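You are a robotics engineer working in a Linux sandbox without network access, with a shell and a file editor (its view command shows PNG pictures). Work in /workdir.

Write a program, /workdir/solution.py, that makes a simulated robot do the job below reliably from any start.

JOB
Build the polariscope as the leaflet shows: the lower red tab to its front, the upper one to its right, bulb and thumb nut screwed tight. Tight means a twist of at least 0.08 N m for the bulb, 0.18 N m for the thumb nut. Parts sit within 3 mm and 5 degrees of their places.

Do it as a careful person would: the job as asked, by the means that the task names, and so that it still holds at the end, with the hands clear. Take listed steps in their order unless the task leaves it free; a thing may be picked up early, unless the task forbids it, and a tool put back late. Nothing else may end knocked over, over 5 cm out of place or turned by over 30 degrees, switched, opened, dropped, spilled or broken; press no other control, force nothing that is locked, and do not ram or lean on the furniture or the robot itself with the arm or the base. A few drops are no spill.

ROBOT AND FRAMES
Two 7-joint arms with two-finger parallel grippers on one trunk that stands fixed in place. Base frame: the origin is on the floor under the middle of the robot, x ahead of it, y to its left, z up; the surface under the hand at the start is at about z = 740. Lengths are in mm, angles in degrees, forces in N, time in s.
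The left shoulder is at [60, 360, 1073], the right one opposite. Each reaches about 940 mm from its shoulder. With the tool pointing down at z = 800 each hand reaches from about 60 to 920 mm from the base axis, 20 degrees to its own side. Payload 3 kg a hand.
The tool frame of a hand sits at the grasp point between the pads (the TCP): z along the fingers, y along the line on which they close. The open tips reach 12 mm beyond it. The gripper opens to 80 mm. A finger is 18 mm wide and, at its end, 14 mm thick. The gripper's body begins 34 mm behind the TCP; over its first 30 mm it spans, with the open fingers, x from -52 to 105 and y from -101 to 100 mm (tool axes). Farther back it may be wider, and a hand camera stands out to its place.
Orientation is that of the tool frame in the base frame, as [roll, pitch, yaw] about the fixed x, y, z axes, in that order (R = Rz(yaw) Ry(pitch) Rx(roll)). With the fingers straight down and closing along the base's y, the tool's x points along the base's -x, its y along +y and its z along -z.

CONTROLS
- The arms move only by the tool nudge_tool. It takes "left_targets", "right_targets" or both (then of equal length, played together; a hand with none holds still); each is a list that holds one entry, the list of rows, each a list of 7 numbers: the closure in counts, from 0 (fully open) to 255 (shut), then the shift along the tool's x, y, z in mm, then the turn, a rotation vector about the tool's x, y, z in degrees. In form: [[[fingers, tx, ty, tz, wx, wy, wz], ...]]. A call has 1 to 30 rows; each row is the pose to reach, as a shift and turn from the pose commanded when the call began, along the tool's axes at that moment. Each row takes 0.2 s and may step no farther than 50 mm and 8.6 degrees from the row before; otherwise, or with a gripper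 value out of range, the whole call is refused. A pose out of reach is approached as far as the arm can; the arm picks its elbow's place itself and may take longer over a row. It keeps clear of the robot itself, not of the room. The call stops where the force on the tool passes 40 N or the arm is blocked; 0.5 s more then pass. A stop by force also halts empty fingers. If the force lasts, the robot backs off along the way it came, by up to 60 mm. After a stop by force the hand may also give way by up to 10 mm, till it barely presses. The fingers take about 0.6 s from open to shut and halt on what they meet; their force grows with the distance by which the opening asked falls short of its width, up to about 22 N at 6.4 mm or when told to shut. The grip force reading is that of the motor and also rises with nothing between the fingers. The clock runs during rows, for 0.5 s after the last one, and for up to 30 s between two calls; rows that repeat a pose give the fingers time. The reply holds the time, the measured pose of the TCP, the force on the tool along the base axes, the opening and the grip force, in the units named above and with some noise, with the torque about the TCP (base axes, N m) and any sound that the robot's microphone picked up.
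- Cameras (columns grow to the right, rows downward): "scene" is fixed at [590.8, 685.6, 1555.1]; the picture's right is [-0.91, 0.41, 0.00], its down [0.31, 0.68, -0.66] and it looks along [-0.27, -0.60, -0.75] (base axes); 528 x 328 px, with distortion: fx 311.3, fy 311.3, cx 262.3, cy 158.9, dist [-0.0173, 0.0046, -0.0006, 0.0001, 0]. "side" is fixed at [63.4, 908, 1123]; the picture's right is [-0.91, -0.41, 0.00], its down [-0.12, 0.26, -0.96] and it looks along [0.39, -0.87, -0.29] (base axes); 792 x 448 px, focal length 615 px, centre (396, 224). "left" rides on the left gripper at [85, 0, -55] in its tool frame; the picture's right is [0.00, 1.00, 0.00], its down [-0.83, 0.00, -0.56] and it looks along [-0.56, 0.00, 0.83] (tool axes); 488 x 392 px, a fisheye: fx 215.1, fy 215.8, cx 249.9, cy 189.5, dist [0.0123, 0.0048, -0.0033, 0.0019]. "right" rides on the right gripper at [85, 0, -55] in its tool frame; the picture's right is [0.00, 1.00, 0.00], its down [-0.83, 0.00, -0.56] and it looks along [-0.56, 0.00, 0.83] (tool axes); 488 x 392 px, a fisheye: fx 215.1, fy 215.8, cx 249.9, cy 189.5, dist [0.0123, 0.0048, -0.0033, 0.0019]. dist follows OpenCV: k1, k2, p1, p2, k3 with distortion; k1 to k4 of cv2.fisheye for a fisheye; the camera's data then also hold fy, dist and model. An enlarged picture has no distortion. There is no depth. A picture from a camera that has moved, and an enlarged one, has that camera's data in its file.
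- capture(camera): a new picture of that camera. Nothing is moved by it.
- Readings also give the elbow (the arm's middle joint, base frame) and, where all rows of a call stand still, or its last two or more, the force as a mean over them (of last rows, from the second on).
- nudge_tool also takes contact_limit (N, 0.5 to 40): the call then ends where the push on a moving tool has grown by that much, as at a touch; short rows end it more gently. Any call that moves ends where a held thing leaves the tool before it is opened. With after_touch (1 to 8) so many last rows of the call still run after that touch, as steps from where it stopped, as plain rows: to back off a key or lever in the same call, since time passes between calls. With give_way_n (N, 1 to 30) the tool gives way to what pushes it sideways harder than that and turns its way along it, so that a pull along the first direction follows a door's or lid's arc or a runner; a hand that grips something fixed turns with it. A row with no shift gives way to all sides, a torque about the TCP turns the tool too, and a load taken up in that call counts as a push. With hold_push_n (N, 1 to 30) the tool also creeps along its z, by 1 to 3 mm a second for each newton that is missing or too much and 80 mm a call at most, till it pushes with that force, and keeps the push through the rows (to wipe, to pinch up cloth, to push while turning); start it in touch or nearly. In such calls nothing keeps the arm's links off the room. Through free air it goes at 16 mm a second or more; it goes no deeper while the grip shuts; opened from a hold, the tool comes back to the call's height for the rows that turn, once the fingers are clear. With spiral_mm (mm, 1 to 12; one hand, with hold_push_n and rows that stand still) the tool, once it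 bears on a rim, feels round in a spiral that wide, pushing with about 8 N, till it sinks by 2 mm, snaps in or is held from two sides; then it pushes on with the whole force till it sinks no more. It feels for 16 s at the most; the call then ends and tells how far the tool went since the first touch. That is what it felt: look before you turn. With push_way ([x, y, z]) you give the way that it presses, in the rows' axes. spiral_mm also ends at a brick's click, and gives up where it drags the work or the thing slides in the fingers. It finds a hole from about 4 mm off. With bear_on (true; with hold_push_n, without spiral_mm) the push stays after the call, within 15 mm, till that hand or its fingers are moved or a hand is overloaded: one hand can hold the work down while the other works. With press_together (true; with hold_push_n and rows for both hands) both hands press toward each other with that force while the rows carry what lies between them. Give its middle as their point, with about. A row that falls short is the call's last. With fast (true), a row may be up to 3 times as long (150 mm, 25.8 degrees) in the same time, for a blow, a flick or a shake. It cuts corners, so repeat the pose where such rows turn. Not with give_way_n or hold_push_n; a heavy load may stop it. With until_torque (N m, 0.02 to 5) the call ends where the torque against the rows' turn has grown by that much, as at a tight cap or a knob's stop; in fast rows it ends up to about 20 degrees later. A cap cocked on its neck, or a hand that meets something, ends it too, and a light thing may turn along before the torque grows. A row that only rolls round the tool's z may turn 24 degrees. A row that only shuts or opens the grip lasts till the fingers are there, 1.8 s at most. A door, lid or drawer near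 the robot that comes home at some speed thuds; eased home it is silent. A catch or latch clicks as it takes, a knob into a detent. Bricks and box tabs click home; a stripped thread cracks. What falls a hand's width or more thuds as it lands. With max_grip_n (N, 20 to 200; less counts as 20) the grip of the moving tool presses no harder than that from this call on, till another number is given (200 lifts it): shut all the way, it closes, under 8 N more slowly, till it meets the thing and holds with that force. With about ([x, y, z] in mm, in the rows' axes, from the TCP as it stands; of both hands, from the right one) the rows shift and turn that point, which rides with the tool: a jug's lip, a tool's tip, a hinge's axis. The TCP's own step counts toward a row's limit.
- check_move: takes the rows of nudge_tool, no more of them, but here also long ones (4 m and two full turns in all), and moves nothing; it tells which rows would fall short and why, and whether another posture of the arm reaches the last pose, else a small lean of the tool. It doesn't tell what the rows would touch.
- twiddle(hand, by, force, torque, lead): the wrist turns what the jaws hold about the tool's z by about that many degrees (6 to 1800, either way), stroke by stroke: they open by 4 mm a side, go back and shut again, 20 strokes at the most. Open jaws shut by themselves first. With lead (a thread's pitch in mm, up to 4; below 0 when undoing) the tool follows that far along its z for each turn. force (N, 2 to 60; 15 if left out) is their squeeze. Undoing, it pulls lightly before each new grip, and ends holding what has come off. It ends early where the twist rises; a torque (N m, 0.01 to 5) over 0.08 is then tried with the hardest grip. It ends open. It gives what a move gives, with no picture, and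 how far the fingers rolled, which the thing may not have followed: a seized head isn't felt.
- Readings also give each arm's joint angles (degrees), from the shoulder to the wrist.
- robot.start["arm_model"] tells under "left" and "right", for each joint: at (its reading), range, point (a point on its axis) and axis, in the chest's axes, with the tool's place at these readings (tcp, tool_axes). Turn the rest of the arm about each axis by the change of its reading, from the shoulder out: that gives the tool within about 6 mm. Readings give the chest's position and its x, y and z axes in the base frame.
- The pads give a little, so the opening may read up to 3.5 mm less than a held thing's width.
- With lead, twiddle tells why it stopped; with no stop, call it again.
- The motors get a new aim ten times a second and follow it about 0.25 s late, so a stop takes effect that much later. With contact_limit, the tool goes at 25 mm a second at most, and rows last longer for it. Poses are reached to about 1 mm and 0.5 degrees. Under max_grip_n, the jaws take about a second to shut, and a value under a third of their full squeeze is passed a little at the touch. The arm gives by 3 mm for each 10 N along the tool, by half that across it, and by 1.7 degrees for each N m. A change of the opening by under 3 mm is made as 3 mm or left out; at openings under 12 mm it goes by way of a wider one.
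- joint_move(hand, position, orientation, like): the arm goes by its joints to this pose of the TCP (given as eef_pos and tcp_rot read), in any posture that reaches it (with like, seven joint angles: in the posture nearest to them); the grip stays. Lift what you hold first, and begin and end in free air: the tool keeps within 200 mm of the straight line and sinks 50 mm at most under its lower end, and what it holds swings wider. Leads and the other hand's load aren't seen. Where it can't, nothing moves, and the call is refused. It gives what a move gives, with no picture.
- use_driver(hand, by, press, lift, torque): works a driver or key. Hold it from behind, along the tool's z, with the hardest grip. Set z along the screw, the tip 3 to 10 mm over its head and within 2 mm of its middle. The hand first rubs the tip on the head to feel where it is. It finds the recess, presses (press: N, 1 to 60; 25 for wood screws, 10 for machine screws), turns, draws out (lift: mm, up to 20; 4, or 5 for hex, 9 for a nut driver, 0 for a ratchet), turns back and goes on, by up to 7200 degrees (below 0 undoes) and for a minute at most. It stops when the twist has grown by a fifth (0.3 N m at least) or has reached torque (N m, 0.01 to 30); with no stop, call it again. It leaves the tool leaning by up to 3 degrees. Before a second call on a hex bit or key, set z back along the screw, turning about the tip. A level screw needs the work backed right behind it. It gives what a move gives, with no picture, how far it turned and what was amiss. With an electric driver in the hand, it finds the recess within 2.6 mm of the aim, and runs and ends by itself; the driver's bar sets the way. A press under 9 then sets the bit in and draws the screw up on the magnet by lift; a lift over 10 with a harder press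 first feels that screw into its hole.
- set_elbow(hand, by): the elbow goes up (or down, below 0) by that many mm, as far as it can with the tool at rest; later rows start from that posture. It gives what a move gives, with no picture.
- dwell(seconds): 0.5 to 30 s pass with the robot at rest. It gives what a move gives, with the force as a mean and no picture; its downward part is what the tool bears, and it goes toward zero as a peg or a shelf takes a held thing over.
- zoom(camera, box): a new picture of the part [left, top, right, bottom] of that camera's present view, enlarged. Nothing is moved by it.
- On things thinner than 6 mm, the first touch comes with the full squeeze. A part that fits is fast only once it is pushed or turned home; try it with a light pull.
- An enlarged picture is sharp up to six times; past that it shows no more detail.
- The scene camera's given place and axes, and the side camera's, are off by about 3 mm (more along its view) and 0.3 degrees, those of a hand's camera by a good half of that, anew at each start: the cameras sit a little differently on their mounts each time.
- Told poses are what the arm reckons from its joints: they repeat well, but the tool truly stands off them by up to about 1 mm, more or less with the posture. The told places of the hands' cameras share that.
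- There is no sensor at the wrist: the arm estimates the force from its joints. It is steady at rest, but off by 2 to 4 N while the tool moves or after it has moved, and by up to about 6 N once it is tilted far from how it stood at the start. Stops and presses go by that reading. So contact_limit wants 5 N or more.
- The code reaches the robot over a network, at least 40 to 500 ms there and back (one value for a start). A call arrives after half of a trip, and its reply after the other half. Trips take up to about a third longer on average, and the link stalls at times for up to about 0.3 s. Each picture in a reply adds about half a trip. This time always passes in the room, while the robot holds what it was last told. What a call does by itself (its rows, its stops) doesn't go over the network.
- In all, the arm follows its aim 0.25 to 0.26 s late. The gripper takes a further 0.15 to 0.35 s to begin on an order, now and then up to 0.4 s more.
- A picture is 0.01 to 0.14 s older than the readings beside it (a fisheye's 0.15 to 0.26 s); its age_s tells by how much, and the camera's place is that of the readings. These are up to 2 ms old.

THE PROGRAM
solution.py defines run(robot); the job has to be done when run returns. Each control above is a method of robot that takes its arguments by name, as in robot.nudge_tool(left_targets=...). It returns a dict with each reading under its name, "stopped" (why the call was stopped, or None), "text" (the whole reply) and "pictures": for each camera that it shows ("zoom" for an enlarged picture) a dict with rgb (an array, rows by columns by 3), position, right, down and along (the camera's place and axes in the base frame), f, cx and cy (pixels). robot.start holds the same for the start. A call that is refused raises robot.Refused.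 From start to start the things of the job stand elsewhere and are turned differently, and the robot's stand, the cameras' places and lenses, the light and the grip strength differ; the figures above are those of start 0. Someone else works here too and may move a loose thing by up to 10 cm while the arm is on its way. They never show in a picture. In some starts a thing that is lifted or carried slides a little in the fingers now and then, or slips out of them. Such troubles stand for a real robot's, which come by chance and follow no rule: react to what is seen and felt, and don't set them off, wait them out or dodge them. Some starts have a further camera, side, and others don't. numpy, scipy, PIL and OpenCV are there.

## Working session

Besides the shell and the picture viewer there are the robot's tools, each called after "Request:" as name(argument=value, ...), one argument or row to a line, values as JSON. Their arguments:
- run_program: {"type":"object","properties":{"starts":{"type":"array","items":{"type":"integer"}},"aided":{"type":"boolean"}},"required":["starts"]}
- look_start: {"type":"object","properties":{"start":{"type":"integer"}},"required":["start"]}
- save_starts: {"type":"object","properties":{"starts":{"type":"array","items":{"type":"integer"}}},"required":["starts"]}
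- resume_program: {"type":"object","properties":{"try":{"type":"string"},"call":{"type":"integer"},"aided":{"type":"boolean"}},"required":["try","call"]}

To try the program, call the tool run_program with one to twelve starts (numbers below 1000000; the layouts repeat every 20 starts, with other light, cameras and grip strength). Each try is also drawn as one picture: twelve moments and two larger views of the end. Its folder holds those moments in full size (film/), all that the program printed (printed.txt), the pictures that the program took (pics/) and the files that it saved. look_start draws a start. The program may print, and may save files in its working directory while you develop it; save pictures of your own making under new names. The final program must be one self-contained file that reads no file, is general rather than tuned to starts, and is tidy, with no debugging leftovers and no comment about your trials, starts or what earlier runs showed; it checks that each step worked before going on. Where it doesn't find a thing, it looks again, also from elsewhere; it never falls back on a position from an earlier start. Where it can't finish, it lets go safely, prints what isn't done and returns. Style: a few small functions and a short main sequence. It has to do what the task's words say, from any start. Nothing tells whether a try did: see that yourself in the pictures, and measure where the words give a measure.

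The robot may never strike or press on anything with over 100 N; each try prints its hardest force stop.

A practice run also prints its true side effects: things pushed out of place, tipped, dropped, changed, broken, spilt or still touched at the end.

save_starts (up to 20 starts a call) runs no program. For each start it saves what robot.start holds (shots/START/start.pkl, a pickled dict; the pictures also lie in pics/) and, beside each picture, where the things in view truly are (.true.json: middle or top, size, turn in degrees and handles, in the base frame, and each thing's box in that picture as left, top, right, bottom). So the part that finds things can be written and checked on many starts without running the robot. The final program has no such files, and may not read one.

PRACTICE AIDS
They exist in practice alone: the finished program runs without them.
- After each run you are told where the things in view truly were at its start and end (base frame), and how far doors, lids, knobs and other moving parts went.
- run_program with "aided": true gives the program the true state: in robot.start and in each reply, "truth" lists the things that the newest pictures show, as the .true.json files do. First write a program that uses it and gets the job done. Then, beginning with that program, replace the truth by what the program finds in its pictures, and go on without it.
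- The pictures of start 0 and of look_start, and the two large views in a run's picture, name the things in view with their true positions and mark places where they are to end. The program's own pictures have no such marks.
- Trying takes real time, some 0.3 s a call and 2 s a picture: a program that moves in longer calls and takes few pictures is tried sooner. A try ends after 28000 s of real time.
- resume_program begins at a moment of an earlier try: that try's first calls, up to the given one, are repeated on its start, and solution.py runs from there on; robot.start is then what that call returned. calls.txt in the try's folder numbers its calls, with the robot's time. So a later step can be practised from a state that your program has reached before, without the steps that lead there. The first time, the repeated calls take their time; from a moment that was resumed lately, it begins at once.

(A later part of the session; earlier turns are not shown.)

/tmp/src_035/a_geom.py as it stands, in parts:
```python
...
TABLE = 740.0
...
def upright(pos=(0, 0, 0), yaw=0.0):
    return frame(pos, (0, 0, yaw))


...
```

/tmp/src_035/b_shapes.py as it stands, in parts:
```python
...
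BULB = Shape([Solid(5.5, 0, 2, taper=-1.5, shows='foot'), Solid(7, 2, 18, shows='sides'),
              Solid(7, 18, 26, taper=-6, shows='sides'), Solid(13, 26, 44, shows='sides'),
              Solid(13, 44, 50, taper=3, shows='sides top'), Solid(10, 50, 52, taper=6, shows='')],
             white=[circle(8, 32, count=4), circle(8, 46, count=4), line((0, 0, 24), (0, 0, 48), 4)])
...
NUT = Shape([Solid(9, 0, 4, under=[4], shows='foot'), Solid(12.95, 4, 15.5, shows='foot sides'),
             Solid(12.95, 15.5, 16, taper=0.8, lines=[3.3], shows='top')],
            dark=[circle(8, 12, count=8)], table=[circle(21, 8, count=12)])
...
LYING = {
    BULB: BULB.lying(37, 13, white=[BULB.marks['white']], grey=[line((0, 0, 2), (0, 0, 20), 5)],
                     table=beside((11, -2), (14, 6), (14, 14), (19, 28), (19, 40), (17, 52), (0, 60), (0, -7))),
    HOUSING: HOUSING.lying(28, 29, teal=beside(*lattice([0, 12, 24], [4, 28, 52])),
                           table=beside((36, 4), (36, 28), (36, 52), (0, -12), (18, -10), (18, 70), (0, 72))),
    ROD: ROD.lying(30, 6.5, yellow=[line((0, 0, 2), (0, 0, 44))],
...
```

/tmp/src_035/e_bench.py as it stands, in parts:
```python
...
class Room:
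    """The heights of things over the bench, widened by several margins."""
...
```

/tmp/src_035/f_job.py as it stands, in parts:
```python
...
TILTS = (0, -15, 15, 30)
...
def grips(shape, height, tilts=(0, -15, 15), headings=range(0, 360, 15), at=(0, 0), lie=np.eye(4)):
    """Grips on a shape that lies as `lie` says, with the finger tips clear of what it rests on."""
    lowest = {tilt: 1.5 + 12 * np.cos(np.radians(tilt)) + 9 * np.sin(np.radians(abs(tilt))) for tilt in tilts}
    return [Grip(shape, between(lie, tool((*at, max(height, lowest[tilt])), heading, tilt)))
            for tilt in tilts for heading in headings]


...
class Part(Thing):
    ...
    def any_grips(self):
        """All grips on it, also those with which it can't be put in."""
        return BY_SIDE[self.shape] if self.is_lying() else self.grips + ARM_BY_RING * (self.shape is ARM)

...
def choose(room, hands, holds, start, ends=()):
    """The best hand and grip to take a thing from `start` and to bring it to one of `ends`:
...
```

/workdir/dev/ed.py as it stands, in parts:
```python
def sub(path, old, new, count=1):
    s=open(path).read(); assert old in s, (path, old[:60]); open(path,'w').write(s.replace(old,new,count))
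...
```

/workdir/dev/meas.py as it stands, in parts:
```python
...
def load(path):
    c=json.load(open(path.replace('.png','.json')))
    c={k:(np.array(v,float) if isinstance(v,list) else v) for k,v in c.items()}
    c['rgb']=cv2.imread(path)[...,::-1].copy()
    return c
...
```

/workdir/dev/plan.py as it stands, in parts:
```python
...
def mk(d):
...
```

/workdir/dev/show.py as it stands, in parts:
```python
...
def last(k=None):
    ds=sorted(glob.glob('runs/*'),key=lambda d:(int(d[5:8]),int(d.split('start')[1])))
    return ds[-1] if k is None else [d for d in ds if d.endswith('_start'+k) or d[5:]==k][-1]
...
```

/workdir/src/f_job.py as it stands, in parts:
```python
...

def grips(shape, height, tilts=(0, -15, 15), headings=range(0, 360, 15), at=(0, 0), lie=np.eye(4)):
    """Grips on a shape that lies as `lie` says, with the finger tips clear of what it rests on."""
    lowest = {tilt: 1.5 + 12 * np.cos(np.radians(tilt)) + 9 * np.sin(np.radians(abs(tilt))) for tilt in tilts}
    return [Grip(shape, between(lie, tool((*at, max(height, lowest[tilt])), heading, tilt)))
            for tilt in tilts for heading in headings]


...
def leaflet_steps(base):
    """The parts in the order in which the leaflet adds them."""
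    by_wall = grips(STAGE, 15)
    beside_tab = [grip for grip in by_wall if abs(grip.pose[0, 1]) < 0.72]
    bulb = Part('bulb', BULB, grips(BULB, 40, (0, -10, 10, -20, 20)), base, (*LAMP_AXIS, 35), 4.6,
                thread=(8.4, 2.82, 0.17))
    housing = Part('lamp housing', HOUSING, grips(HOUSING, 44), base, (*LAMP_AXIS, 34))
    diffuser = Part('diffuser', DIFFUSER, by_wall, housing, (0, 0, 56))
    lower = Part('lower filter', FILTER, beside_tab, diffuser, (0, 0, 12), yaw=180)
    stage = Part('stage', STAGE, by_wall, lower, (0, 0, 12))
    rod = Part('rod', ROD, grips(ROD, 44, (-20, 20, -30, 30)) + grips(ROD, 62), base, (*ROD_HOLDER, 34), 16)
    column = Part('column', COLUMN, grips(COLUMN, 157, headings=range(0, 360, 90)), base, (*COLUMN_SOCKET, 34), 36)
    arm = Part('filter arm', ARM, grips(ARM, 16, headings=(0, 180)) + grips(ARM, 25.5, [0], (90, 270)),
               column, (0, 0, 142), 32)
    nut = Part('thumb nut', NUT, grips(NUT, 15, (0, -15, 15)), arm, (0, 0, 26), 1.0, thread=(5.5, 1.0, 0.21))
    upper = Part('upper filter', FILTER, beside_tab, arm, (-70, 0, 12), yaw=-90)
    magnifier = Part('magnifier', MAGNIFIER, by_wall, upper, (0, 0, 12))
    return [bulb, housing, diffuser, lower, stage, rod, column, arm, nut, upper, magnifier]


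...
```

View /workdir/runs/036_start78/film.png

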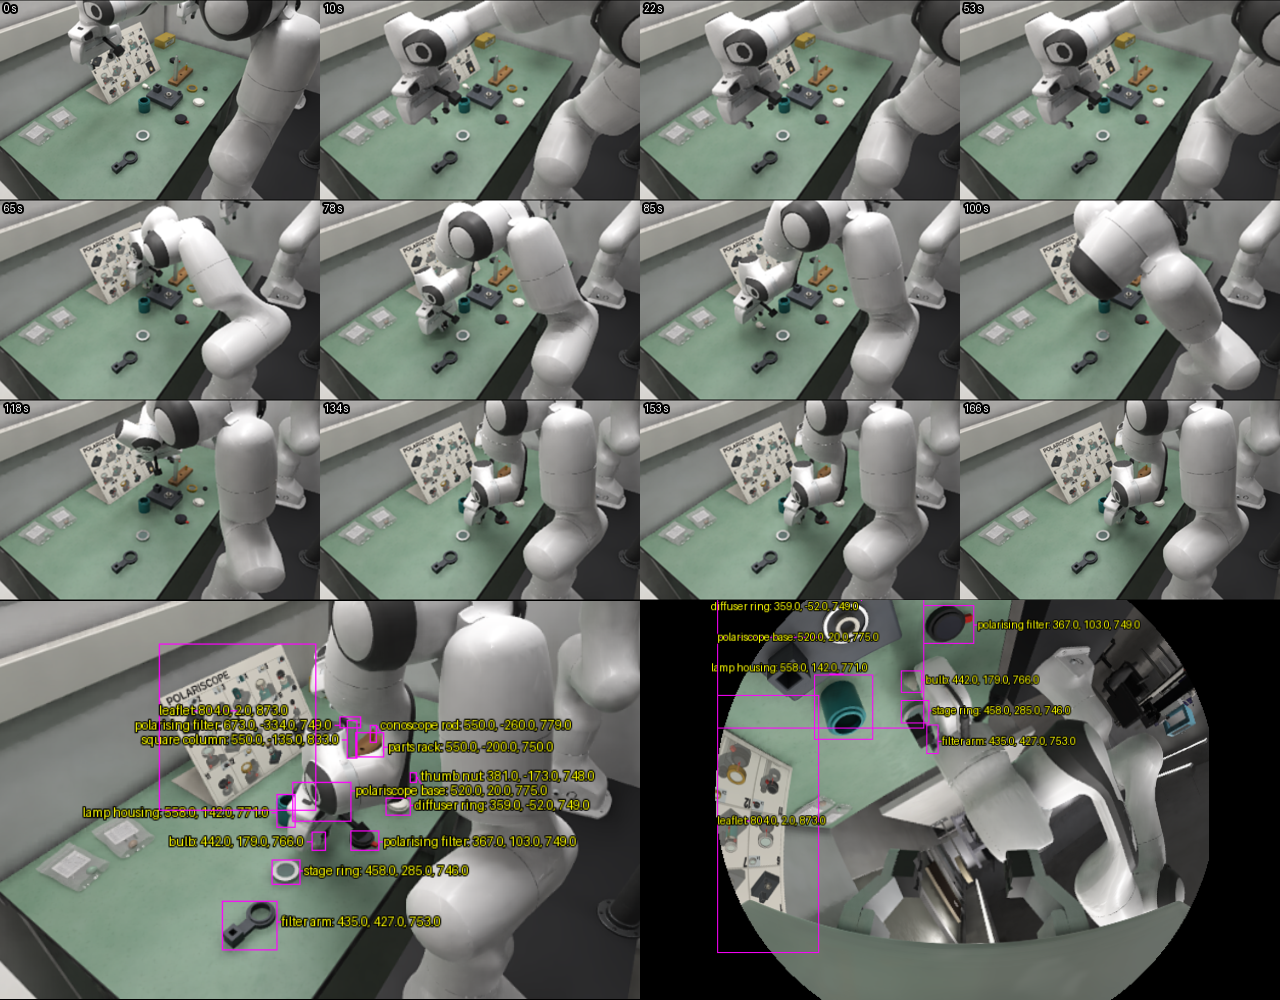

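```bash
cd /workdir; python3 dev/show.py c 78 18 48; python3 dev/show.py s 78 3 4 5
```

```text
runs/036_start78
  f2 #18 BASE s0.84 d[ 1.1 -0.4 -0.6] r[ 0.   0.1 -0.2] 
#18 t58 install bulb
#18 t58 set_aside bulb
   #19 l 9  [663.5, -1.6, 812.4] F [-1.3, 0.8, -1.7] Tz 0.0 o 29.4 
  f3 #20 BULB s0.83 d[-0.8 -0.9 -0.6] r[-4.  0. -0.] 
   #21 l 7  [632.7, 2.5, 791.5] F [0.8, 0.7, 0.5] Tz 0.02 o 29.4 
   #22 l 13 {'contact_limit': 8.0} [633.4, 3.2, 756.3] F [-0.6, 1.4, -0.6] Tz -0.04 o 29.4 
   #23 l 2  [633.4, 3.3, 756.4] F [-0.6, 1.7, -0.5] Tz -0.02 o 12.5 
   #24 l 5  [633.1, 3.0, 781.3] F [0.3, 0.3, -3.1] Tz 0.05 o 12.5 
   #25 l 16  [550.7, 300.4, 775.0] F [0.4, -0.4, -2.3] Tz -0.03 o 12.5 
   #26 l 5 {'contact_limit': 8.0} [551.2, 299.8, 760.2] F [-0.1, 0.9, -0.5] Tz -0.06 o 12.5 
   #27 l 5 {'contact_limit': 8.0} [551.8, 299.7, 756.5] F [-1.0, 0.9, 0.9] Tz -0.06 o 12.5 stopped in row 5 (left hand): the force on the tool changed by as much
   #28 l 2  [551.8, 299.7, 756.5] F [-1.1, 1.1, 0.7] Tz -0.07 o 27.4 
   #29 l 2  [551.1, 299.9, 793.3] F [-0.7, 1.5, -1.9] Tz 0.05 o 27.4 
   #30 l 8  [582.0, 299.4, 812.0] F [-0.5, 0.3, -1.2] Tz 0.0 o 27.4 
  f4 #31 BULB s0.84 d[ 0.1  0.2 -0.1] r[0.4 0.  0. ] 
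   #32 l 7  [551.9, 300.1, 791.1] F [-0.4, 0.5, -0.4] Tz 0.08 o 27.4 
   #33 l 13 {'contact_limit': 8.0} [552.5, 300.1, 756.5] F [-1.6, 0.4, 0.1] Tz 0.06 o 27.4 
   #34 l 2  [552.5, 300.1, 756.6] F [-1.4, 0.3, 0.2] Tz 0.07 o 12.2 
   #35 l 5  [551.9, 300.1, 781.7] F [-1.3, 1.4, -1.0] Tz -0.05 o 12.2 
#35 t94 pass_over left
   #36 l 24  [501.0, 71.3, 966.0] F [-0.3, 1.4, -1.1] Tz -0.03 o 12.2 
   #37 l 8  [490.2, 24.8, 1002.8] F [-1.1, 0.1, -1.8] Tz 0.1 o 12.2 
   #39 r 24  [521.3, -126.9, 1081.4] F [1.4, -1.2, -2.2] Tz -0.19 o 40.9 
   #40 r 7  [538.5, -77.6, 1087.1] F [-0.6, -0.5, -2.5] Tz -0.3 o 40.9 
   #41 r 6  [510.3, -42.7, 1038.6] F [0.5, -1.5, -1.5] Tz -0.13 o 40.9 
  f5 #42 BULB s0.34 d[-0.5  0.1 -1.4] r[0.3 3.  0.1] 
   #43 r 4  [510.1, -20.2, 1036.9] F [-1.2, -1.7, -2.2] Tz -0.36 o 40.9 
   #44 r 11 {'contact_limit': 8.0} [499.7, -0.6, 1019.8] F [0.7, -0.3, -2.1] Tz -0.05 o 40.9 
   #45 r 2  [499.6, -0.6, 1019.8] F [0.5, -0.7, -1.1] Tz -0.09 o 0.0 
   #46 r 2  [499.7, -0.7, 1019.8] F [0.6, -0.6, -1.5] Tz -0.07 o 40.9 
  TROUBLE the fingers shut to 0.0 mm on the bulb
#46 t121 put_away left
   #47 l 24  [440.9, 154.4, 862.1] F [-1.8, -0.5, 0.1] Tz 0.05 o 12.2 
   #48 l 10  [432.8, 179.7, 786.7] F [-0.7, 0.4, 1.8] Tz 0.03 o 12.9 stopped in row 9 (left hand): the force on the tool passed its limit a
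#48 t130 put_away left
```

View /workdir/pics/sheet.png

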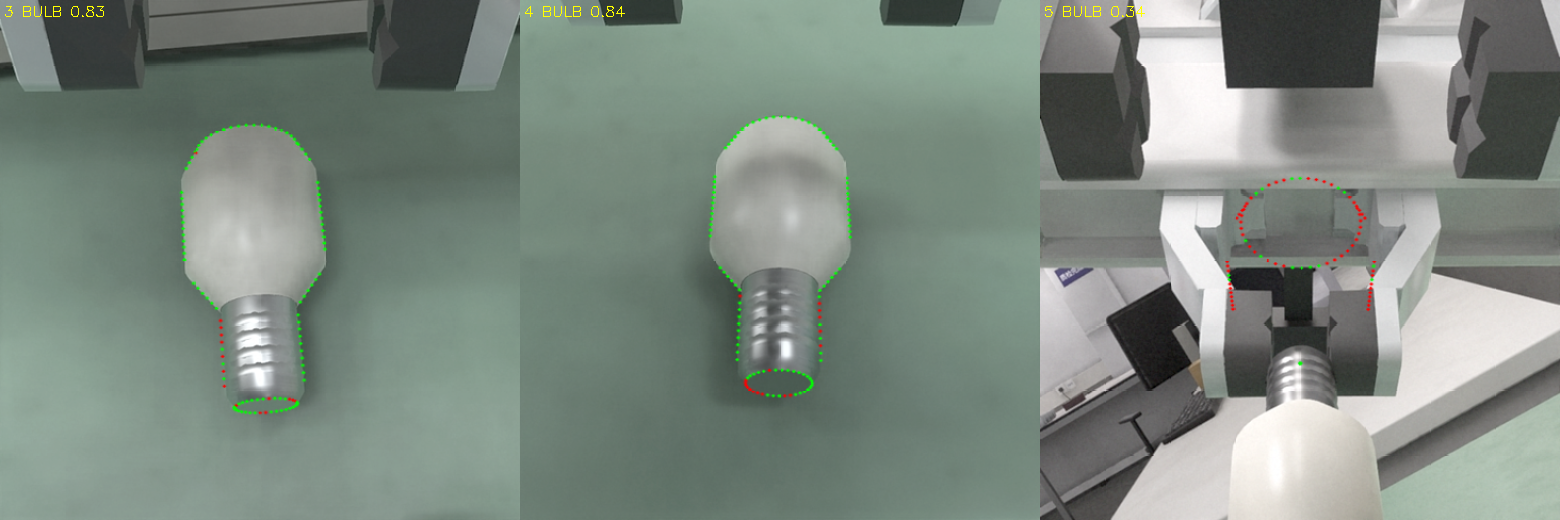

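```bash
cd /workdir; python3 dev/show.py t 75 0 60; echo ...; python3 dev/show.py t 75 255 400; echo; python3 dev/show.py t 77 195 400; cat dev/hist.py
```

```text
runs/036_start75
  f0 #3 pads s0.98 d[-0.1 -0.3  1.9] r[-0. -0.  0.] 
  f1 #6 pads s0.97 d[ 2.8  0.7 -6.1] r[ 0.  0. -0.] 
  f2 #18 BASE s0.86 d[ 0.  -0.6 -1. ] r[-0.   0.  -0.1] 
#18 t55 install bulb
#18 t55 set_aside bulb
  f3 #21 BULB s0.80 d[ 0.2  0.9 -0.2] r[-0.7  0.  -0. ] 
  f4 #32 BULB s0.85 d[-6.3 -6.5 -0.3] r[ 0.3  0.  -0. ] 
#36 t99 pass_over right
   #38 r 13  [452.4, -64.3, 974.8] F [-2.4, 0.1, -1.0] Tz -0.41 o 12.3 stopped in row 3 (right hand): the arm was blocked; the commanded pose
  TROUBLE the right arm did not get there (stopped in row 3 (right hand): the arm was blocked; the commanded pose is now the measured one)
#38 t106 put_away right
#44 t120 install bulb
  f5 #47 BULB s0.89 d[-1.1  1.7 -0.2] r[-0.1  0.1  0. ] 
#52 t133 pass_over right
  f6 #58 BULB s0.94 d[ 0.4 -1.2 -0.2] r[-0.3  0.1 -0. ] 
...
runs/036_start75
   #266 l 24 {'until_torque': 0.21} [512.6, 20.1, 956.7] F [1.7, 1.1, -1.3] Tz -0.01 o 25.3 stopped in row 24 (left hand): the torque grew by the amount asked; th
   #271 l 24 {'until_torque': 0.21} [513.7, 19.8, 956.6] F [-0.4, 1.1, -0.4] Tz 0.0 o 24.8 stopped in row 3 (left hand): the torque grew by the amount asked; the
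   #275 l 24 {'until_torque': 0.21} [511.8, 20.1, 956.2] F [-1.5, 0.8, -1.2] Tz 0.01 o 24.8 stopped in row 3 (left hand): the torque grew by the amount asked; the
  f104 #278 NUT s0.67 d[ 1.  -0.9  0.7] r[-1.2  0.1 -0. ] 
#278 t656 install upper filter
#278 t656 set_aside upper filter
  TROUBLE no hand has room to take the upper filter
#278 t656 install upper filter
#278 t656 set_aside upper filter
  TROUBLE no hand has room to take the upper filter
#278 t656 install upper filter
#278 t656 set_aside upper filter
  TROUBLE no hand has room to take the upper filter
#278 t656 install upper filter
#278 t656 set_aside upper filter
  TROUBLE no hand has room to take the upper filter
#278 t656 install upper filter
#278 t656 set_aside upper filter
  TROUBLE no hand has room to take the upper filter
#278 t656 install upper filter
#278 t656 set_aside upper filter
  TROUBLE no hand has room to take the upper filter
#278 t656 install upper filter
#278 t656 set_aside upper filter
  TROUBLE no hand has room to take the upper filter
#278 t656 install upper filter
#278 t656 set_aside upper filter
  TROUBLE no hand has room to take the upper filter
#278 t656 install upper filter
#278 t656 set_aside upper filter
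  TROUBLE no hand has room to take the upper filter

runs/036_start77
#197 t540 install filter arm
  f89 #200 ARM s0.35 d[-0.4  0.4  0.5] r[ 0.5 -0.1  0.8] 
  TROUBLE the filter arm is not where it was
#210 t588 install filter arm
  f95 #213 ARM s0.17 d[-0.  -0.   0.1] r[ 0.  -0.1 -0. ] 
  TROUBLE the filter arm is not where it was
#223 t638 install filter arm
  f105 #226 ARM s0.27 d[0. 0. 0.] r[-0. -0.  0.] 
  TROUBLE the filter arm is not where it was
#236 t688 install filter arm
  f113 #239 ARM s0.28 d[0.  0.  0.3] r[0.  0.1 0.1] 
  TROUBLE the filter arm is not where it was
#249 t738 install filter arm
  f120 #252 ARM s0.14 d[ 2.9 -4.5  4.1] r[0.5 2.4 0.7] 
  TROUBLE the filter arm is not where it was
#262 t788 install filter arm
  f130 #265 ARM s0.14 d[ 0.  -0.1 -0.3] r[-0.1 -0.2  0.1] 
  TROUBLE the filter arm is not where it was
#275 t839 install filter arm
  f138 #278 ARM s0.15 d[ 0.1  0.1 -0.2] r[ 0.3 -0.1 -0. ] 
  TROUBLE the filter arm is not where it was
#288 t887 install filter arm
  f145 #291 ARM s0.14 d[-0.2 -0.8  0.7] r[-0.4  1.6 -0.5] 
  TROUBLE the filter arm is not where it was
from show import *
d=last(sys.argv[1]); L=log(d); name=sys.argv[2]; seen=set()
for e in L:
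    if e['kind']=='fit':
        for t in e['truth'] or []:
            if name in t['name']:
                k=(tuple(t['centre']),t.get('yaw'),t.get('tilt'))
                if k not in seen: print('#%d'%e['n'],e['shape'],*k); seen.add(k)
```

View /workdir/runs/036_start77/film.png

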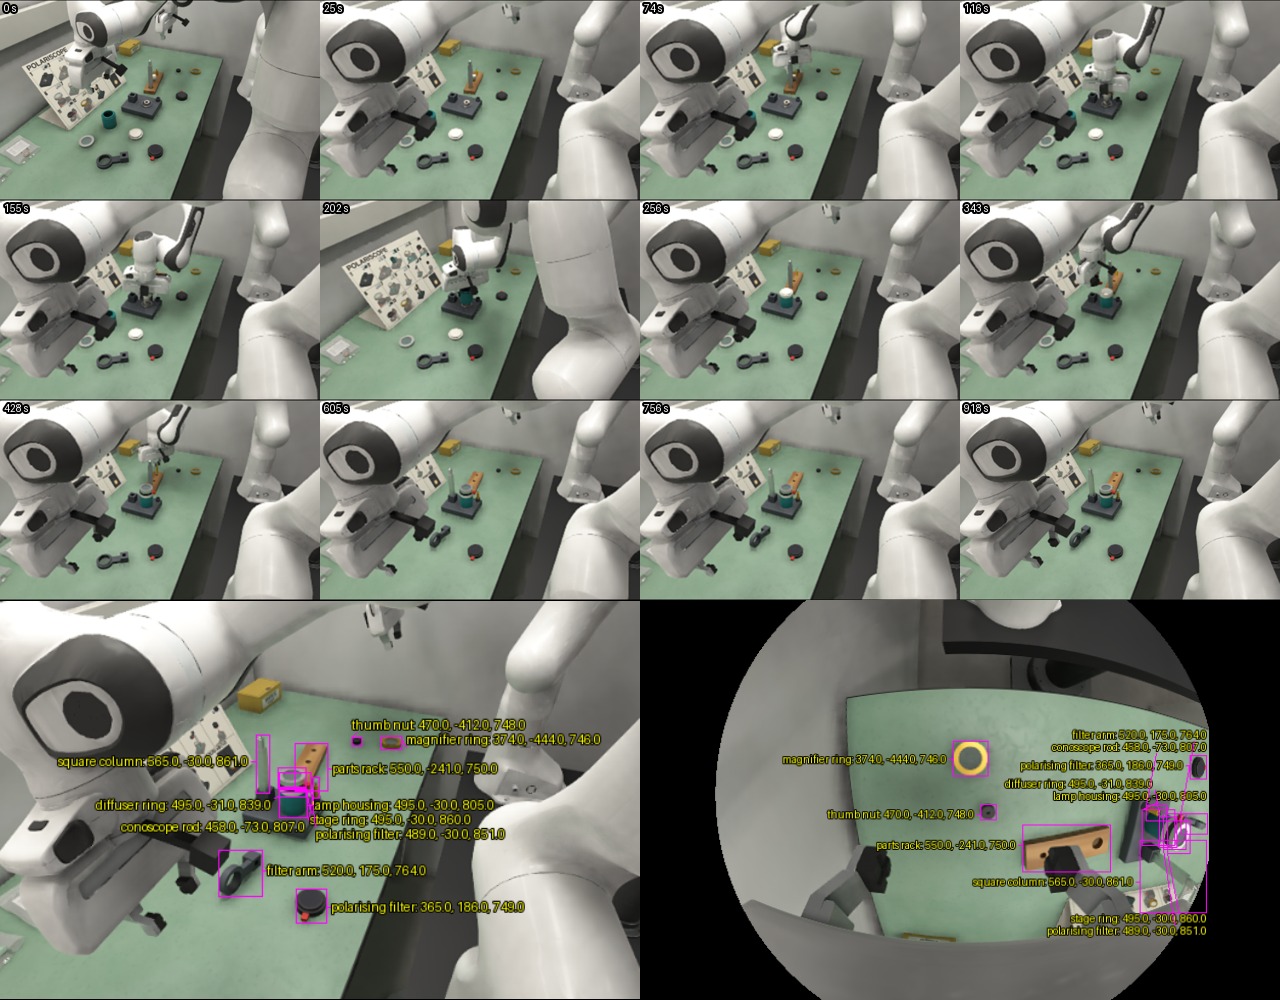

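```bash
cd /workdir; ls runs | grep -E "start(15|35|55|75)$"; cat dev/plan.py | head -60; python3 - <<'E'
import pickle,glob
s=pickle.load(open(glob.glob('shots/*/start.pkl')[0],'rb'))
for j in s['arm_model']['right']['joints'] if 'joints' in s['arm_model']['right'] else [s['arm_model']['right']]: print(j)
E
cat dev/prop.py; python3 dev/show.py c 75 34 46; python3 dev/show.py c 77 175 197
```

```text
015_start15
025_start15
034_start55
036_start75
import sys; sys.path.insert(0,'dev')
from vis import *
for f in sorted(glob.glob('src/[f-h]_*.py')): exec(compile(open(f).read(),f,'exec'))
class FH:
    def __init__(s,side): s.side=side; s.part=None
def mk(d):
    b=Bench.__new__(Bench); b.hands=[FH('left'),FH('right')]
    b.base,b.leaflet,b.rack=Thing('base',BASE),Thing('leaflet',LEAFLET),Thing('rack',RACK)
    parts=leaflet_steps(b.base); b.things=[b.base,b.leaflet,b.rack]+parts
    for t in things(d):
        k,p=true_pose(t)
        if k is None: continue
        sh=LEAFLET if k=='leaflet' else SH[k]
        for th in b.things:
            if th.shape is sh and th.pose is None: th.pose=p; break
    est=pickle.load(open('/workdir/dev/est_%d.pkl'%(int(d.split('start')[1])%20),'rb'))
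    for th,e in zip(b.things,est):
        if th.pose is None or th.shape is BULB: th.pose=e
    return b,parts
tl=lambda T:np.degrees(np.arcsin(T[2,0]))
if __name__=='__main__':
  for i in map(int,sys.argv[1:]) if sys.argv[1:] else range(20):
    b,parts=mk(RUNS[i]); out=[]; t0=time.time()
    for p in parts:
        room=Room(b.others(p))
        if p.pose[2,2]<.7:
            t1=time.time(); sh=rack_shift(b,p); ld=[b.rack]+b.in_rack(); r2=Room(b.others(p,*ld)+[Thing('',t.shape,frame(sh)@t.pose) for t in ld]); c=choose(r2,b.hands,ANYHOW[p.shape],p.pose); out.append('lying any %.1f c%d shift %s %.0fs'%(c[0],r2.clearance(apply(p.pose@c[2].pose,hand_cloud(c[2].gap))) if c[2] else 0,sh.round(),time.time()-t1))
        else:
            places=[p.place(b.base,t) for t in range(0,360,p.shape.period or 15)]
            c,h,g,k=choose(room,b.hands,p.grips,p.pose,places)
            if c>3.5 or p.shape is ROD: out.append('%s %.1f'%(p.name,c)+(' %s z%d t%d c%d>%d'%(h.side[0],g.pose[2,3],round(tl(g.pose)),room.clearance(apply(p.pose@g.pose,hand_cloud(g.gap))),room.clearance(apply(places[k]@g.pose,hand_cloud(g.gap)))) if c<np.inf else ''))
        if p.thread: out.append('sweep %s'%[max(free_roll(room,h,p.place(b.base)@g.pose,g.gap) for g in p.grips if tilt_of(g.pose)<1) for h in b.hands])
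        p.pose=raised(p.place(b.base),-p.thread[0] if p.thread else 0)
    print(i,'%.0fs'%(time.time()-t0),' | '.join(out),flush=True)
{'at': [-16.81, -23.13, 1.33, 147.71, 0.59, 55.44, -15.91], 'range': [[-164.0, 164.0], [-99.0, 99.0], [-164.0, 164.0], [6.0, 174.0], [-164.0, 164.0], [-33.0, 179.0], [-209.0, 119.0]], 'point': [[60.0, -360.0, 0.0], [60.0, -360.0, 0.0], [-58.8, -324.1, 290.6], [14.4, -344.2, 323.0], [363.6, -443.1, 172.9], [363.6, -443.1, 172.9], [448.1, -467.3, 65.9]], 'axis': [[0.0, 0.0, 1.0], [0.2892, 0.9573, 0.0], [-0.376, 0.1136, 0.9196], [0.2688, 0.9632, -0.0091], [0.7916, -0.2262, -0.5676], [0.2744, 0.9616, -0.0006], [-0.0007, -0.0004, -1.0]], 'slides': [False, False, False, False, False, False, False], 'tcp': [448.1, -467.3, -34.1], 'tool_axes': [[-1.0, 0.0003, 0.0007], [0.0003, 1.0, -0.0004], [-0.0007, -0.0004, -1.0]]}
from sv import *
def bench_at(d,k):
    V=survey_views(d,k); b,parts=mk(RUNS[int(d.split('start')[1])%20]); L=log(d)
    S=[e for e in L if e['kind']=='survey'][k]
    for t in b.things: t.pose=S['poses'][t.name]
    cur=[e for e in L if e['kind']=='enter' and e['name']=='install' and e['n']>=S['n']][0]['what'][0]
    for p in parts:
        if p.name==cur: break
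        p.fixed=p.parent.fixed=True
    b.leaflet.fixed=True; b.overview=lambda:V
    tr={}
    for e in L:
        if e['kind']=='fit' and e['n']<=S['n']+8:
            for t in e['truth'] or []: tr[t['name']]=t
    return b,V,next(p for p in parts if p.name==cur),tr
if __name__=='__main__':
    ims=[]
    for a in sys.argv[1:]:
        s,k=a.split(':'); d=last(s); b,V,p,tr=bench_at(d,int(k))
        for v in V:
            c=v.project(b.base.pose[None,:3,3]+[0,-40,30])[0]; im=cv2.getRectSubPix(v.rgb,(380,380),tuple(map(float,c))); ims.append(im[::-1,::-1])
    grid(ims,4,'pics/sheet.png')
runs/036_start75
   #34 r 13 {'contact_limit': 8.0} [353.4, -165.7, 756.5] F [-1.0, 0.5, -0.1] Tz -0.01 o 29.4 
   #35 r 2  [353.5, -165.8, 756.6] F [-0.1, 0.5, -0.3] Tz 0.08 o 12.3 
   #36 r 5  [353.1, -165.6, 780.4] F [-2.4, -0.3, -1.2] Tz -0.16 o 12.3 
#36 t99 pass_over right
   #37 r 24  [448.1, -68.0, 971.0] F [-4.0, -2.2, -0.3] Tz -0.3 o 12.3 
   #38 r 13  [452.4, -64.3, 974.8] F [-2.4, 0.1, -1.0] Tz -0.41 o 12.3 stopped in row 3 (right hand): the arm was blocked; the commanded pose
  TROUBLE the right arm did not get there (stopped in row 3 (right hand): the arm was blocked; the commanded pose is now the measured one)
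#38 t106 put_away right
   #39 r 24  [400.5, -140.9, 889.3] F [-2.0, -0.5, 0.9] Tz 0.0 o 12.3 
   #40 r 6  [399.6, -140.4, 774.4] F [-1.4, -2.5, -1.0] Tz -0.1 o 12.3 
   #42 r 5 {'contact_limit': 8.0} [400.3, -140.8, 759.8] F [-0.8, -0.7, 0.8] Tz -0.05 o 12.3 
   #43 r 4 {'contact_limit': 8.0} [400.0, -140.4, 756.3] F [-1.7, -0.9, -1.7] Tz -0.08 o 12.3 stopped in row 4 (right hand): the force on the tool changed by as muc
   #44 r 2  [400.0, -140.4, 756.3] F [-1.7, -0.9, -1.8] Tz -0.07 o 27.3 
#44 t120 install bulb
   #45 r 2  [399.9, -141.2, 791.7] F [-1.0, -0.9, -0.6] Tz -0.2 o 27.3 
   #46 r 7  [400.1, -140.3, 811.3] F [-1.3, -0.9, -0.4] Tz -0.14 o 27.3 
runs/036_start77
   #175 r 2  [565.6, -29.6, 930.2] F [0.1, -0.2, 1.7] Tz 0.15 o 27.0 
   #176 r 8  [595.1, -29.9, 984.6] F [-0.6, 0.0, -0.5] Tz -0.09 o 27.0 
  f81 #177 COLUMN s0.88 d[-0.3 -0.2  0.2] r[-0.1 -0.1  0.2] 
#177 t486 install filter arm
   #178 r 19  [398.3, -449.0, 1041.0] F [0.2, 1.0, 1.3] Tz -0.12 o 27.0 
   #179 l 24  [424.3, 262.4, 840.6] F [-0.6, 0.5, 0.0] Tz 0.3 o 42.8 
   #180 l 7  [427.3, 233.5, 810.9] F [-1.4, 0.0, -0.3] Tz 0.22 o 42.8 
  f82 #181 ARM s0.90 d[ 1.1  1.  -1.1] r[-0.   0.   0.1] 
   #182 l 7  [453.6, 251.3, 790.5] F [-1.4, 0.4, 1.2] Tz 0.24 o 42.8 
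   #183 l 13 {'contact_limit': 8.0} [454.6, 251.4, 755.1] F [-1.4, -0.2, -1.1] Tz 0.11 o 42.8 
   #184 l 2  [454.5, 251.5, 755.2] F [-1.7, 0.0, -1.4] Tz 0.1 o 27.9 
   #185 l 5  [454.6, 250.6, 779.9] F [-1.2, 1.1, -0.6] Tz -0.13 o 27.9 
   #186 l 24  [503.9, 135.1, 842.6] F [-0.9, 1.5, -0.5] Tz 0.17 o 0.0 stopped in row 9 (left hand): the held thing left the tool; the comman
  TROUBLE it slipped out of the fingers
   #187 l 6  [503.3, 135.2, 1040.1] F [-1.1, 2.0, -0.8] Tz -0.12 o 0.0 
   #188 l 21  [599.8, 199.9, 1059.5] F [-2.1, 1.1, 0.0] Tz -0.09 o 79.6 
   #190 l 12  [599.8, 440.6, 1060.1] F [-2.5, 1.0, 0.1] Tz -0.15 o 79.6 
   #192 l 11  [400.4, 449.7, 1040.4] F [-0.3, 1.5, 0.1] Tz 0.29 o 79.6 
   #194 r 15  [600.7, -200.1, 1059.6] F [0.1, -0.1, 1.4] Tz -0.04 o 80.0 
   #196 r 12  [600.8, -440.0, 1060.5] F [0.2, 1.3, 0.6] Tz 0.01 o 80.0 
#197 t540 install filter arm
```

```bash
cd /workdir; cp -r src /tmp/src_036; cat > dev/cover.py <<'E'
from plan import *
b,parts=mk(RUNS[0]); room=Room([])
for p in parts:
    if p.name in ('diffuser','lower filter','filter arm','thumb nut','lamp housing','bulb'):
        print(p.name)
        for x in (240,260,280,300,320,700,760,820):
            row=''
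            for y in range(-600,1,40):
                bad=0
                for yaw in (0,45,90,135,180,225,270,315):
                    p.pose=upright((x,y,TABLE),yaw)@(LYING[BULB].lie if p.shape is BULB else np.eye(4))
                    bad+=choose(room,b.hands,p.any_grips(),p.pose)[0]==np.inf
                row+=str(bad) if bad else '.'
            print('  ',x,row)
E
python3 dev/cover.py; python3 - <<'E'
import sys; sys.path.insert(0,'/workdir/dev')
from show import *
L=log(last('75'))
for e in L:
    if e['kind']=='call' and 35<=e['n']<=39: print(e['n'],e['reply']['right_joint angles'],e['reply']['right_elbow'],e['reply']['right_tcp_rot'])
S=[]
for d in sorted(glob.glob('runs/03*')):
    try: L=log(d)
    except Exception: continue
    for i,e in enumerate(L):
        if e['kind']=='enter' and e['name']=='pass_over':
            f=next((x for x in L[i:] if x['kind']=='fit'),None)
            if f and f['n']-e['n']<12: S.append((f['shape'][:3],round(float(f['support']),2)))
print(sorted(S))
E
```

```text
bulb
   240 ....66766.......
   260 .....121........
   280 ................
   300 ................
   320 ................
   700 ................
   760 ................
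   820 ................
lamp housing
   240 ..88888888......
   260 ..88888888......
   280 ...8888888......
   300 ....88888.......
   320 ................
   700 ................
   760 ................
   820 ...............8
diffuser
   240 ..88888888......
   260 ...8888888......
   280 ...8888888......
   300 ....88888.......
   320 ................
   700 ................
   760 ................
   820 ...............8
lower filter
   240 ..88888888......
   260 ..28888888......
   280 ...8888888......
   300 ....88888.......
   320 ......2.........
   700 ................
   760 ................
   820 ...............8
filter arm
   240 ..33445443......
   260 ...3443443......
   280 ...2233322......
   300 ....22322.......
   320 ................
   700 ................
   760 ................
   820 .............113
thumb nut
   240 ..88888888......
   260 ...8888888......
   280 ...8888888......
   300 ....88888.......
   320 ................
   700 ................
   760 ................
   820 ...............8
35 [31.6, 18.5, 1.1, 161.3, -2.0, -0.3, 80.3] [210.8, -264.9, 1347.0] [179.5, -0.3, 134.4]
36 [30.8, 12.7, 2.1, 162.8, -1.5, 4.1, 79.9] [186.8, -281.0, 1363.2] [179.5, -0.3, 134.4]
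37 [-68.3, 45.6, 89.2, 150.1, -60.2, 16.3, 29.1] [219.9, -540.0, 1293.0] [157.4, 28.9, -146.1]
38 [-67.5, 51.3, 88.6, 148.7, -58.7, 19.6, 21.8] [231.1, -556.9, 1268.8] [155.9, 30.1, -142.2]
39 [-66.7, 32.6, 92.6, 151.5, -52.3, 43.2, 24.4] [201.9, -480.9, 1341.1] [-179.7, 0.1, -134.8]
[('BUL', 0.34), ('BUL', 0.78), ('BUL', 0.79), ('BUL', 0.79), ('BUL', 0.8), ('BUL', 0.83), ('BUL', 0.86), ('BUL', 0.87), ('BUL', 0.89), ('BUL', 0.89), ('BUL', 0.89), ('BUL', 0.9), ('BUL', 0.9), ('BUL', 0.9), ('BUL', 0.9), ('BUL', 0.91), ('BUL', 0.91), ('BUL', 0.91), ('BUL', 0.92), ('BUL', 0.93), ('BUL', 0.93), ('BUL', 0.94), ('BUL', 0.94), ('BUL', 0.94), ('BUL', 0.94), ('BUL', 0.95), ('COL', 0.5), ('FIL', 0.69), ('HOU', 0.77), ('HOU', 0.83), ('HOU', 0.89), ('HOU', 0.89), ('ROD', 0.77), ('ROD', 0.79)]
```

```bash
cd /workdir; cat dev/ed.py; python3 - <<'E'
import sys; sys.path.insert(0,'dev')
from ed import *
sub(F,"def grips(shape, height, tilts=(0, -15, 15), headings","def grips(shape, height, tilts=TILTS, headings")
sub(F,"grips(NUT, 15, (0, -15, 15))","grips(NUT, 15)")
E
python3 dev/cover.py | grep -vE " (700|760) "
```

```text
def sub(path, old, new, count=1):
    s=open(path).read(); assert old in s, (path, old[:60]); open(path,'w').write(s.replace(old,new,count))
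def subre(path, start, end, new):
    s=open(path).read(); i=s.index(start); j=s.index(end,i+1) if end else len(s); open(path,'w').write(s[:i]+new+s[j:])
A,B,C,D,E,F=['/workdir/src/'+n+'.py' for n in 'a_geom b_shapes c_vision d_hand e_bench f_job'.split()]
bulb
   240 ....66766.......
   260 .....121........
   280 ................
   300 ................
   320 ................
   820 ................
lamp housing
   240 ....88888.......
   260 ................
   280 ................
   300 ................
   320 ................
   820 ................
diffuser
   240 .....888........
   260 ................
   280 ................
   300 ................
   320 ................
   820 ................
lower filter
   240 ....48884.......
   260 .....222........
   280 ................
   300 ................
   320 ................
   820 ...............2
filter arm
   240 ...1445441......
   260 ....23232.......
   280 ................
   300 ................
   320 ................
   820 .............112
thumb nut
   240 .....888........
   260 ................
   280 ................
   300 ................
   320 ................
   820 ................
```

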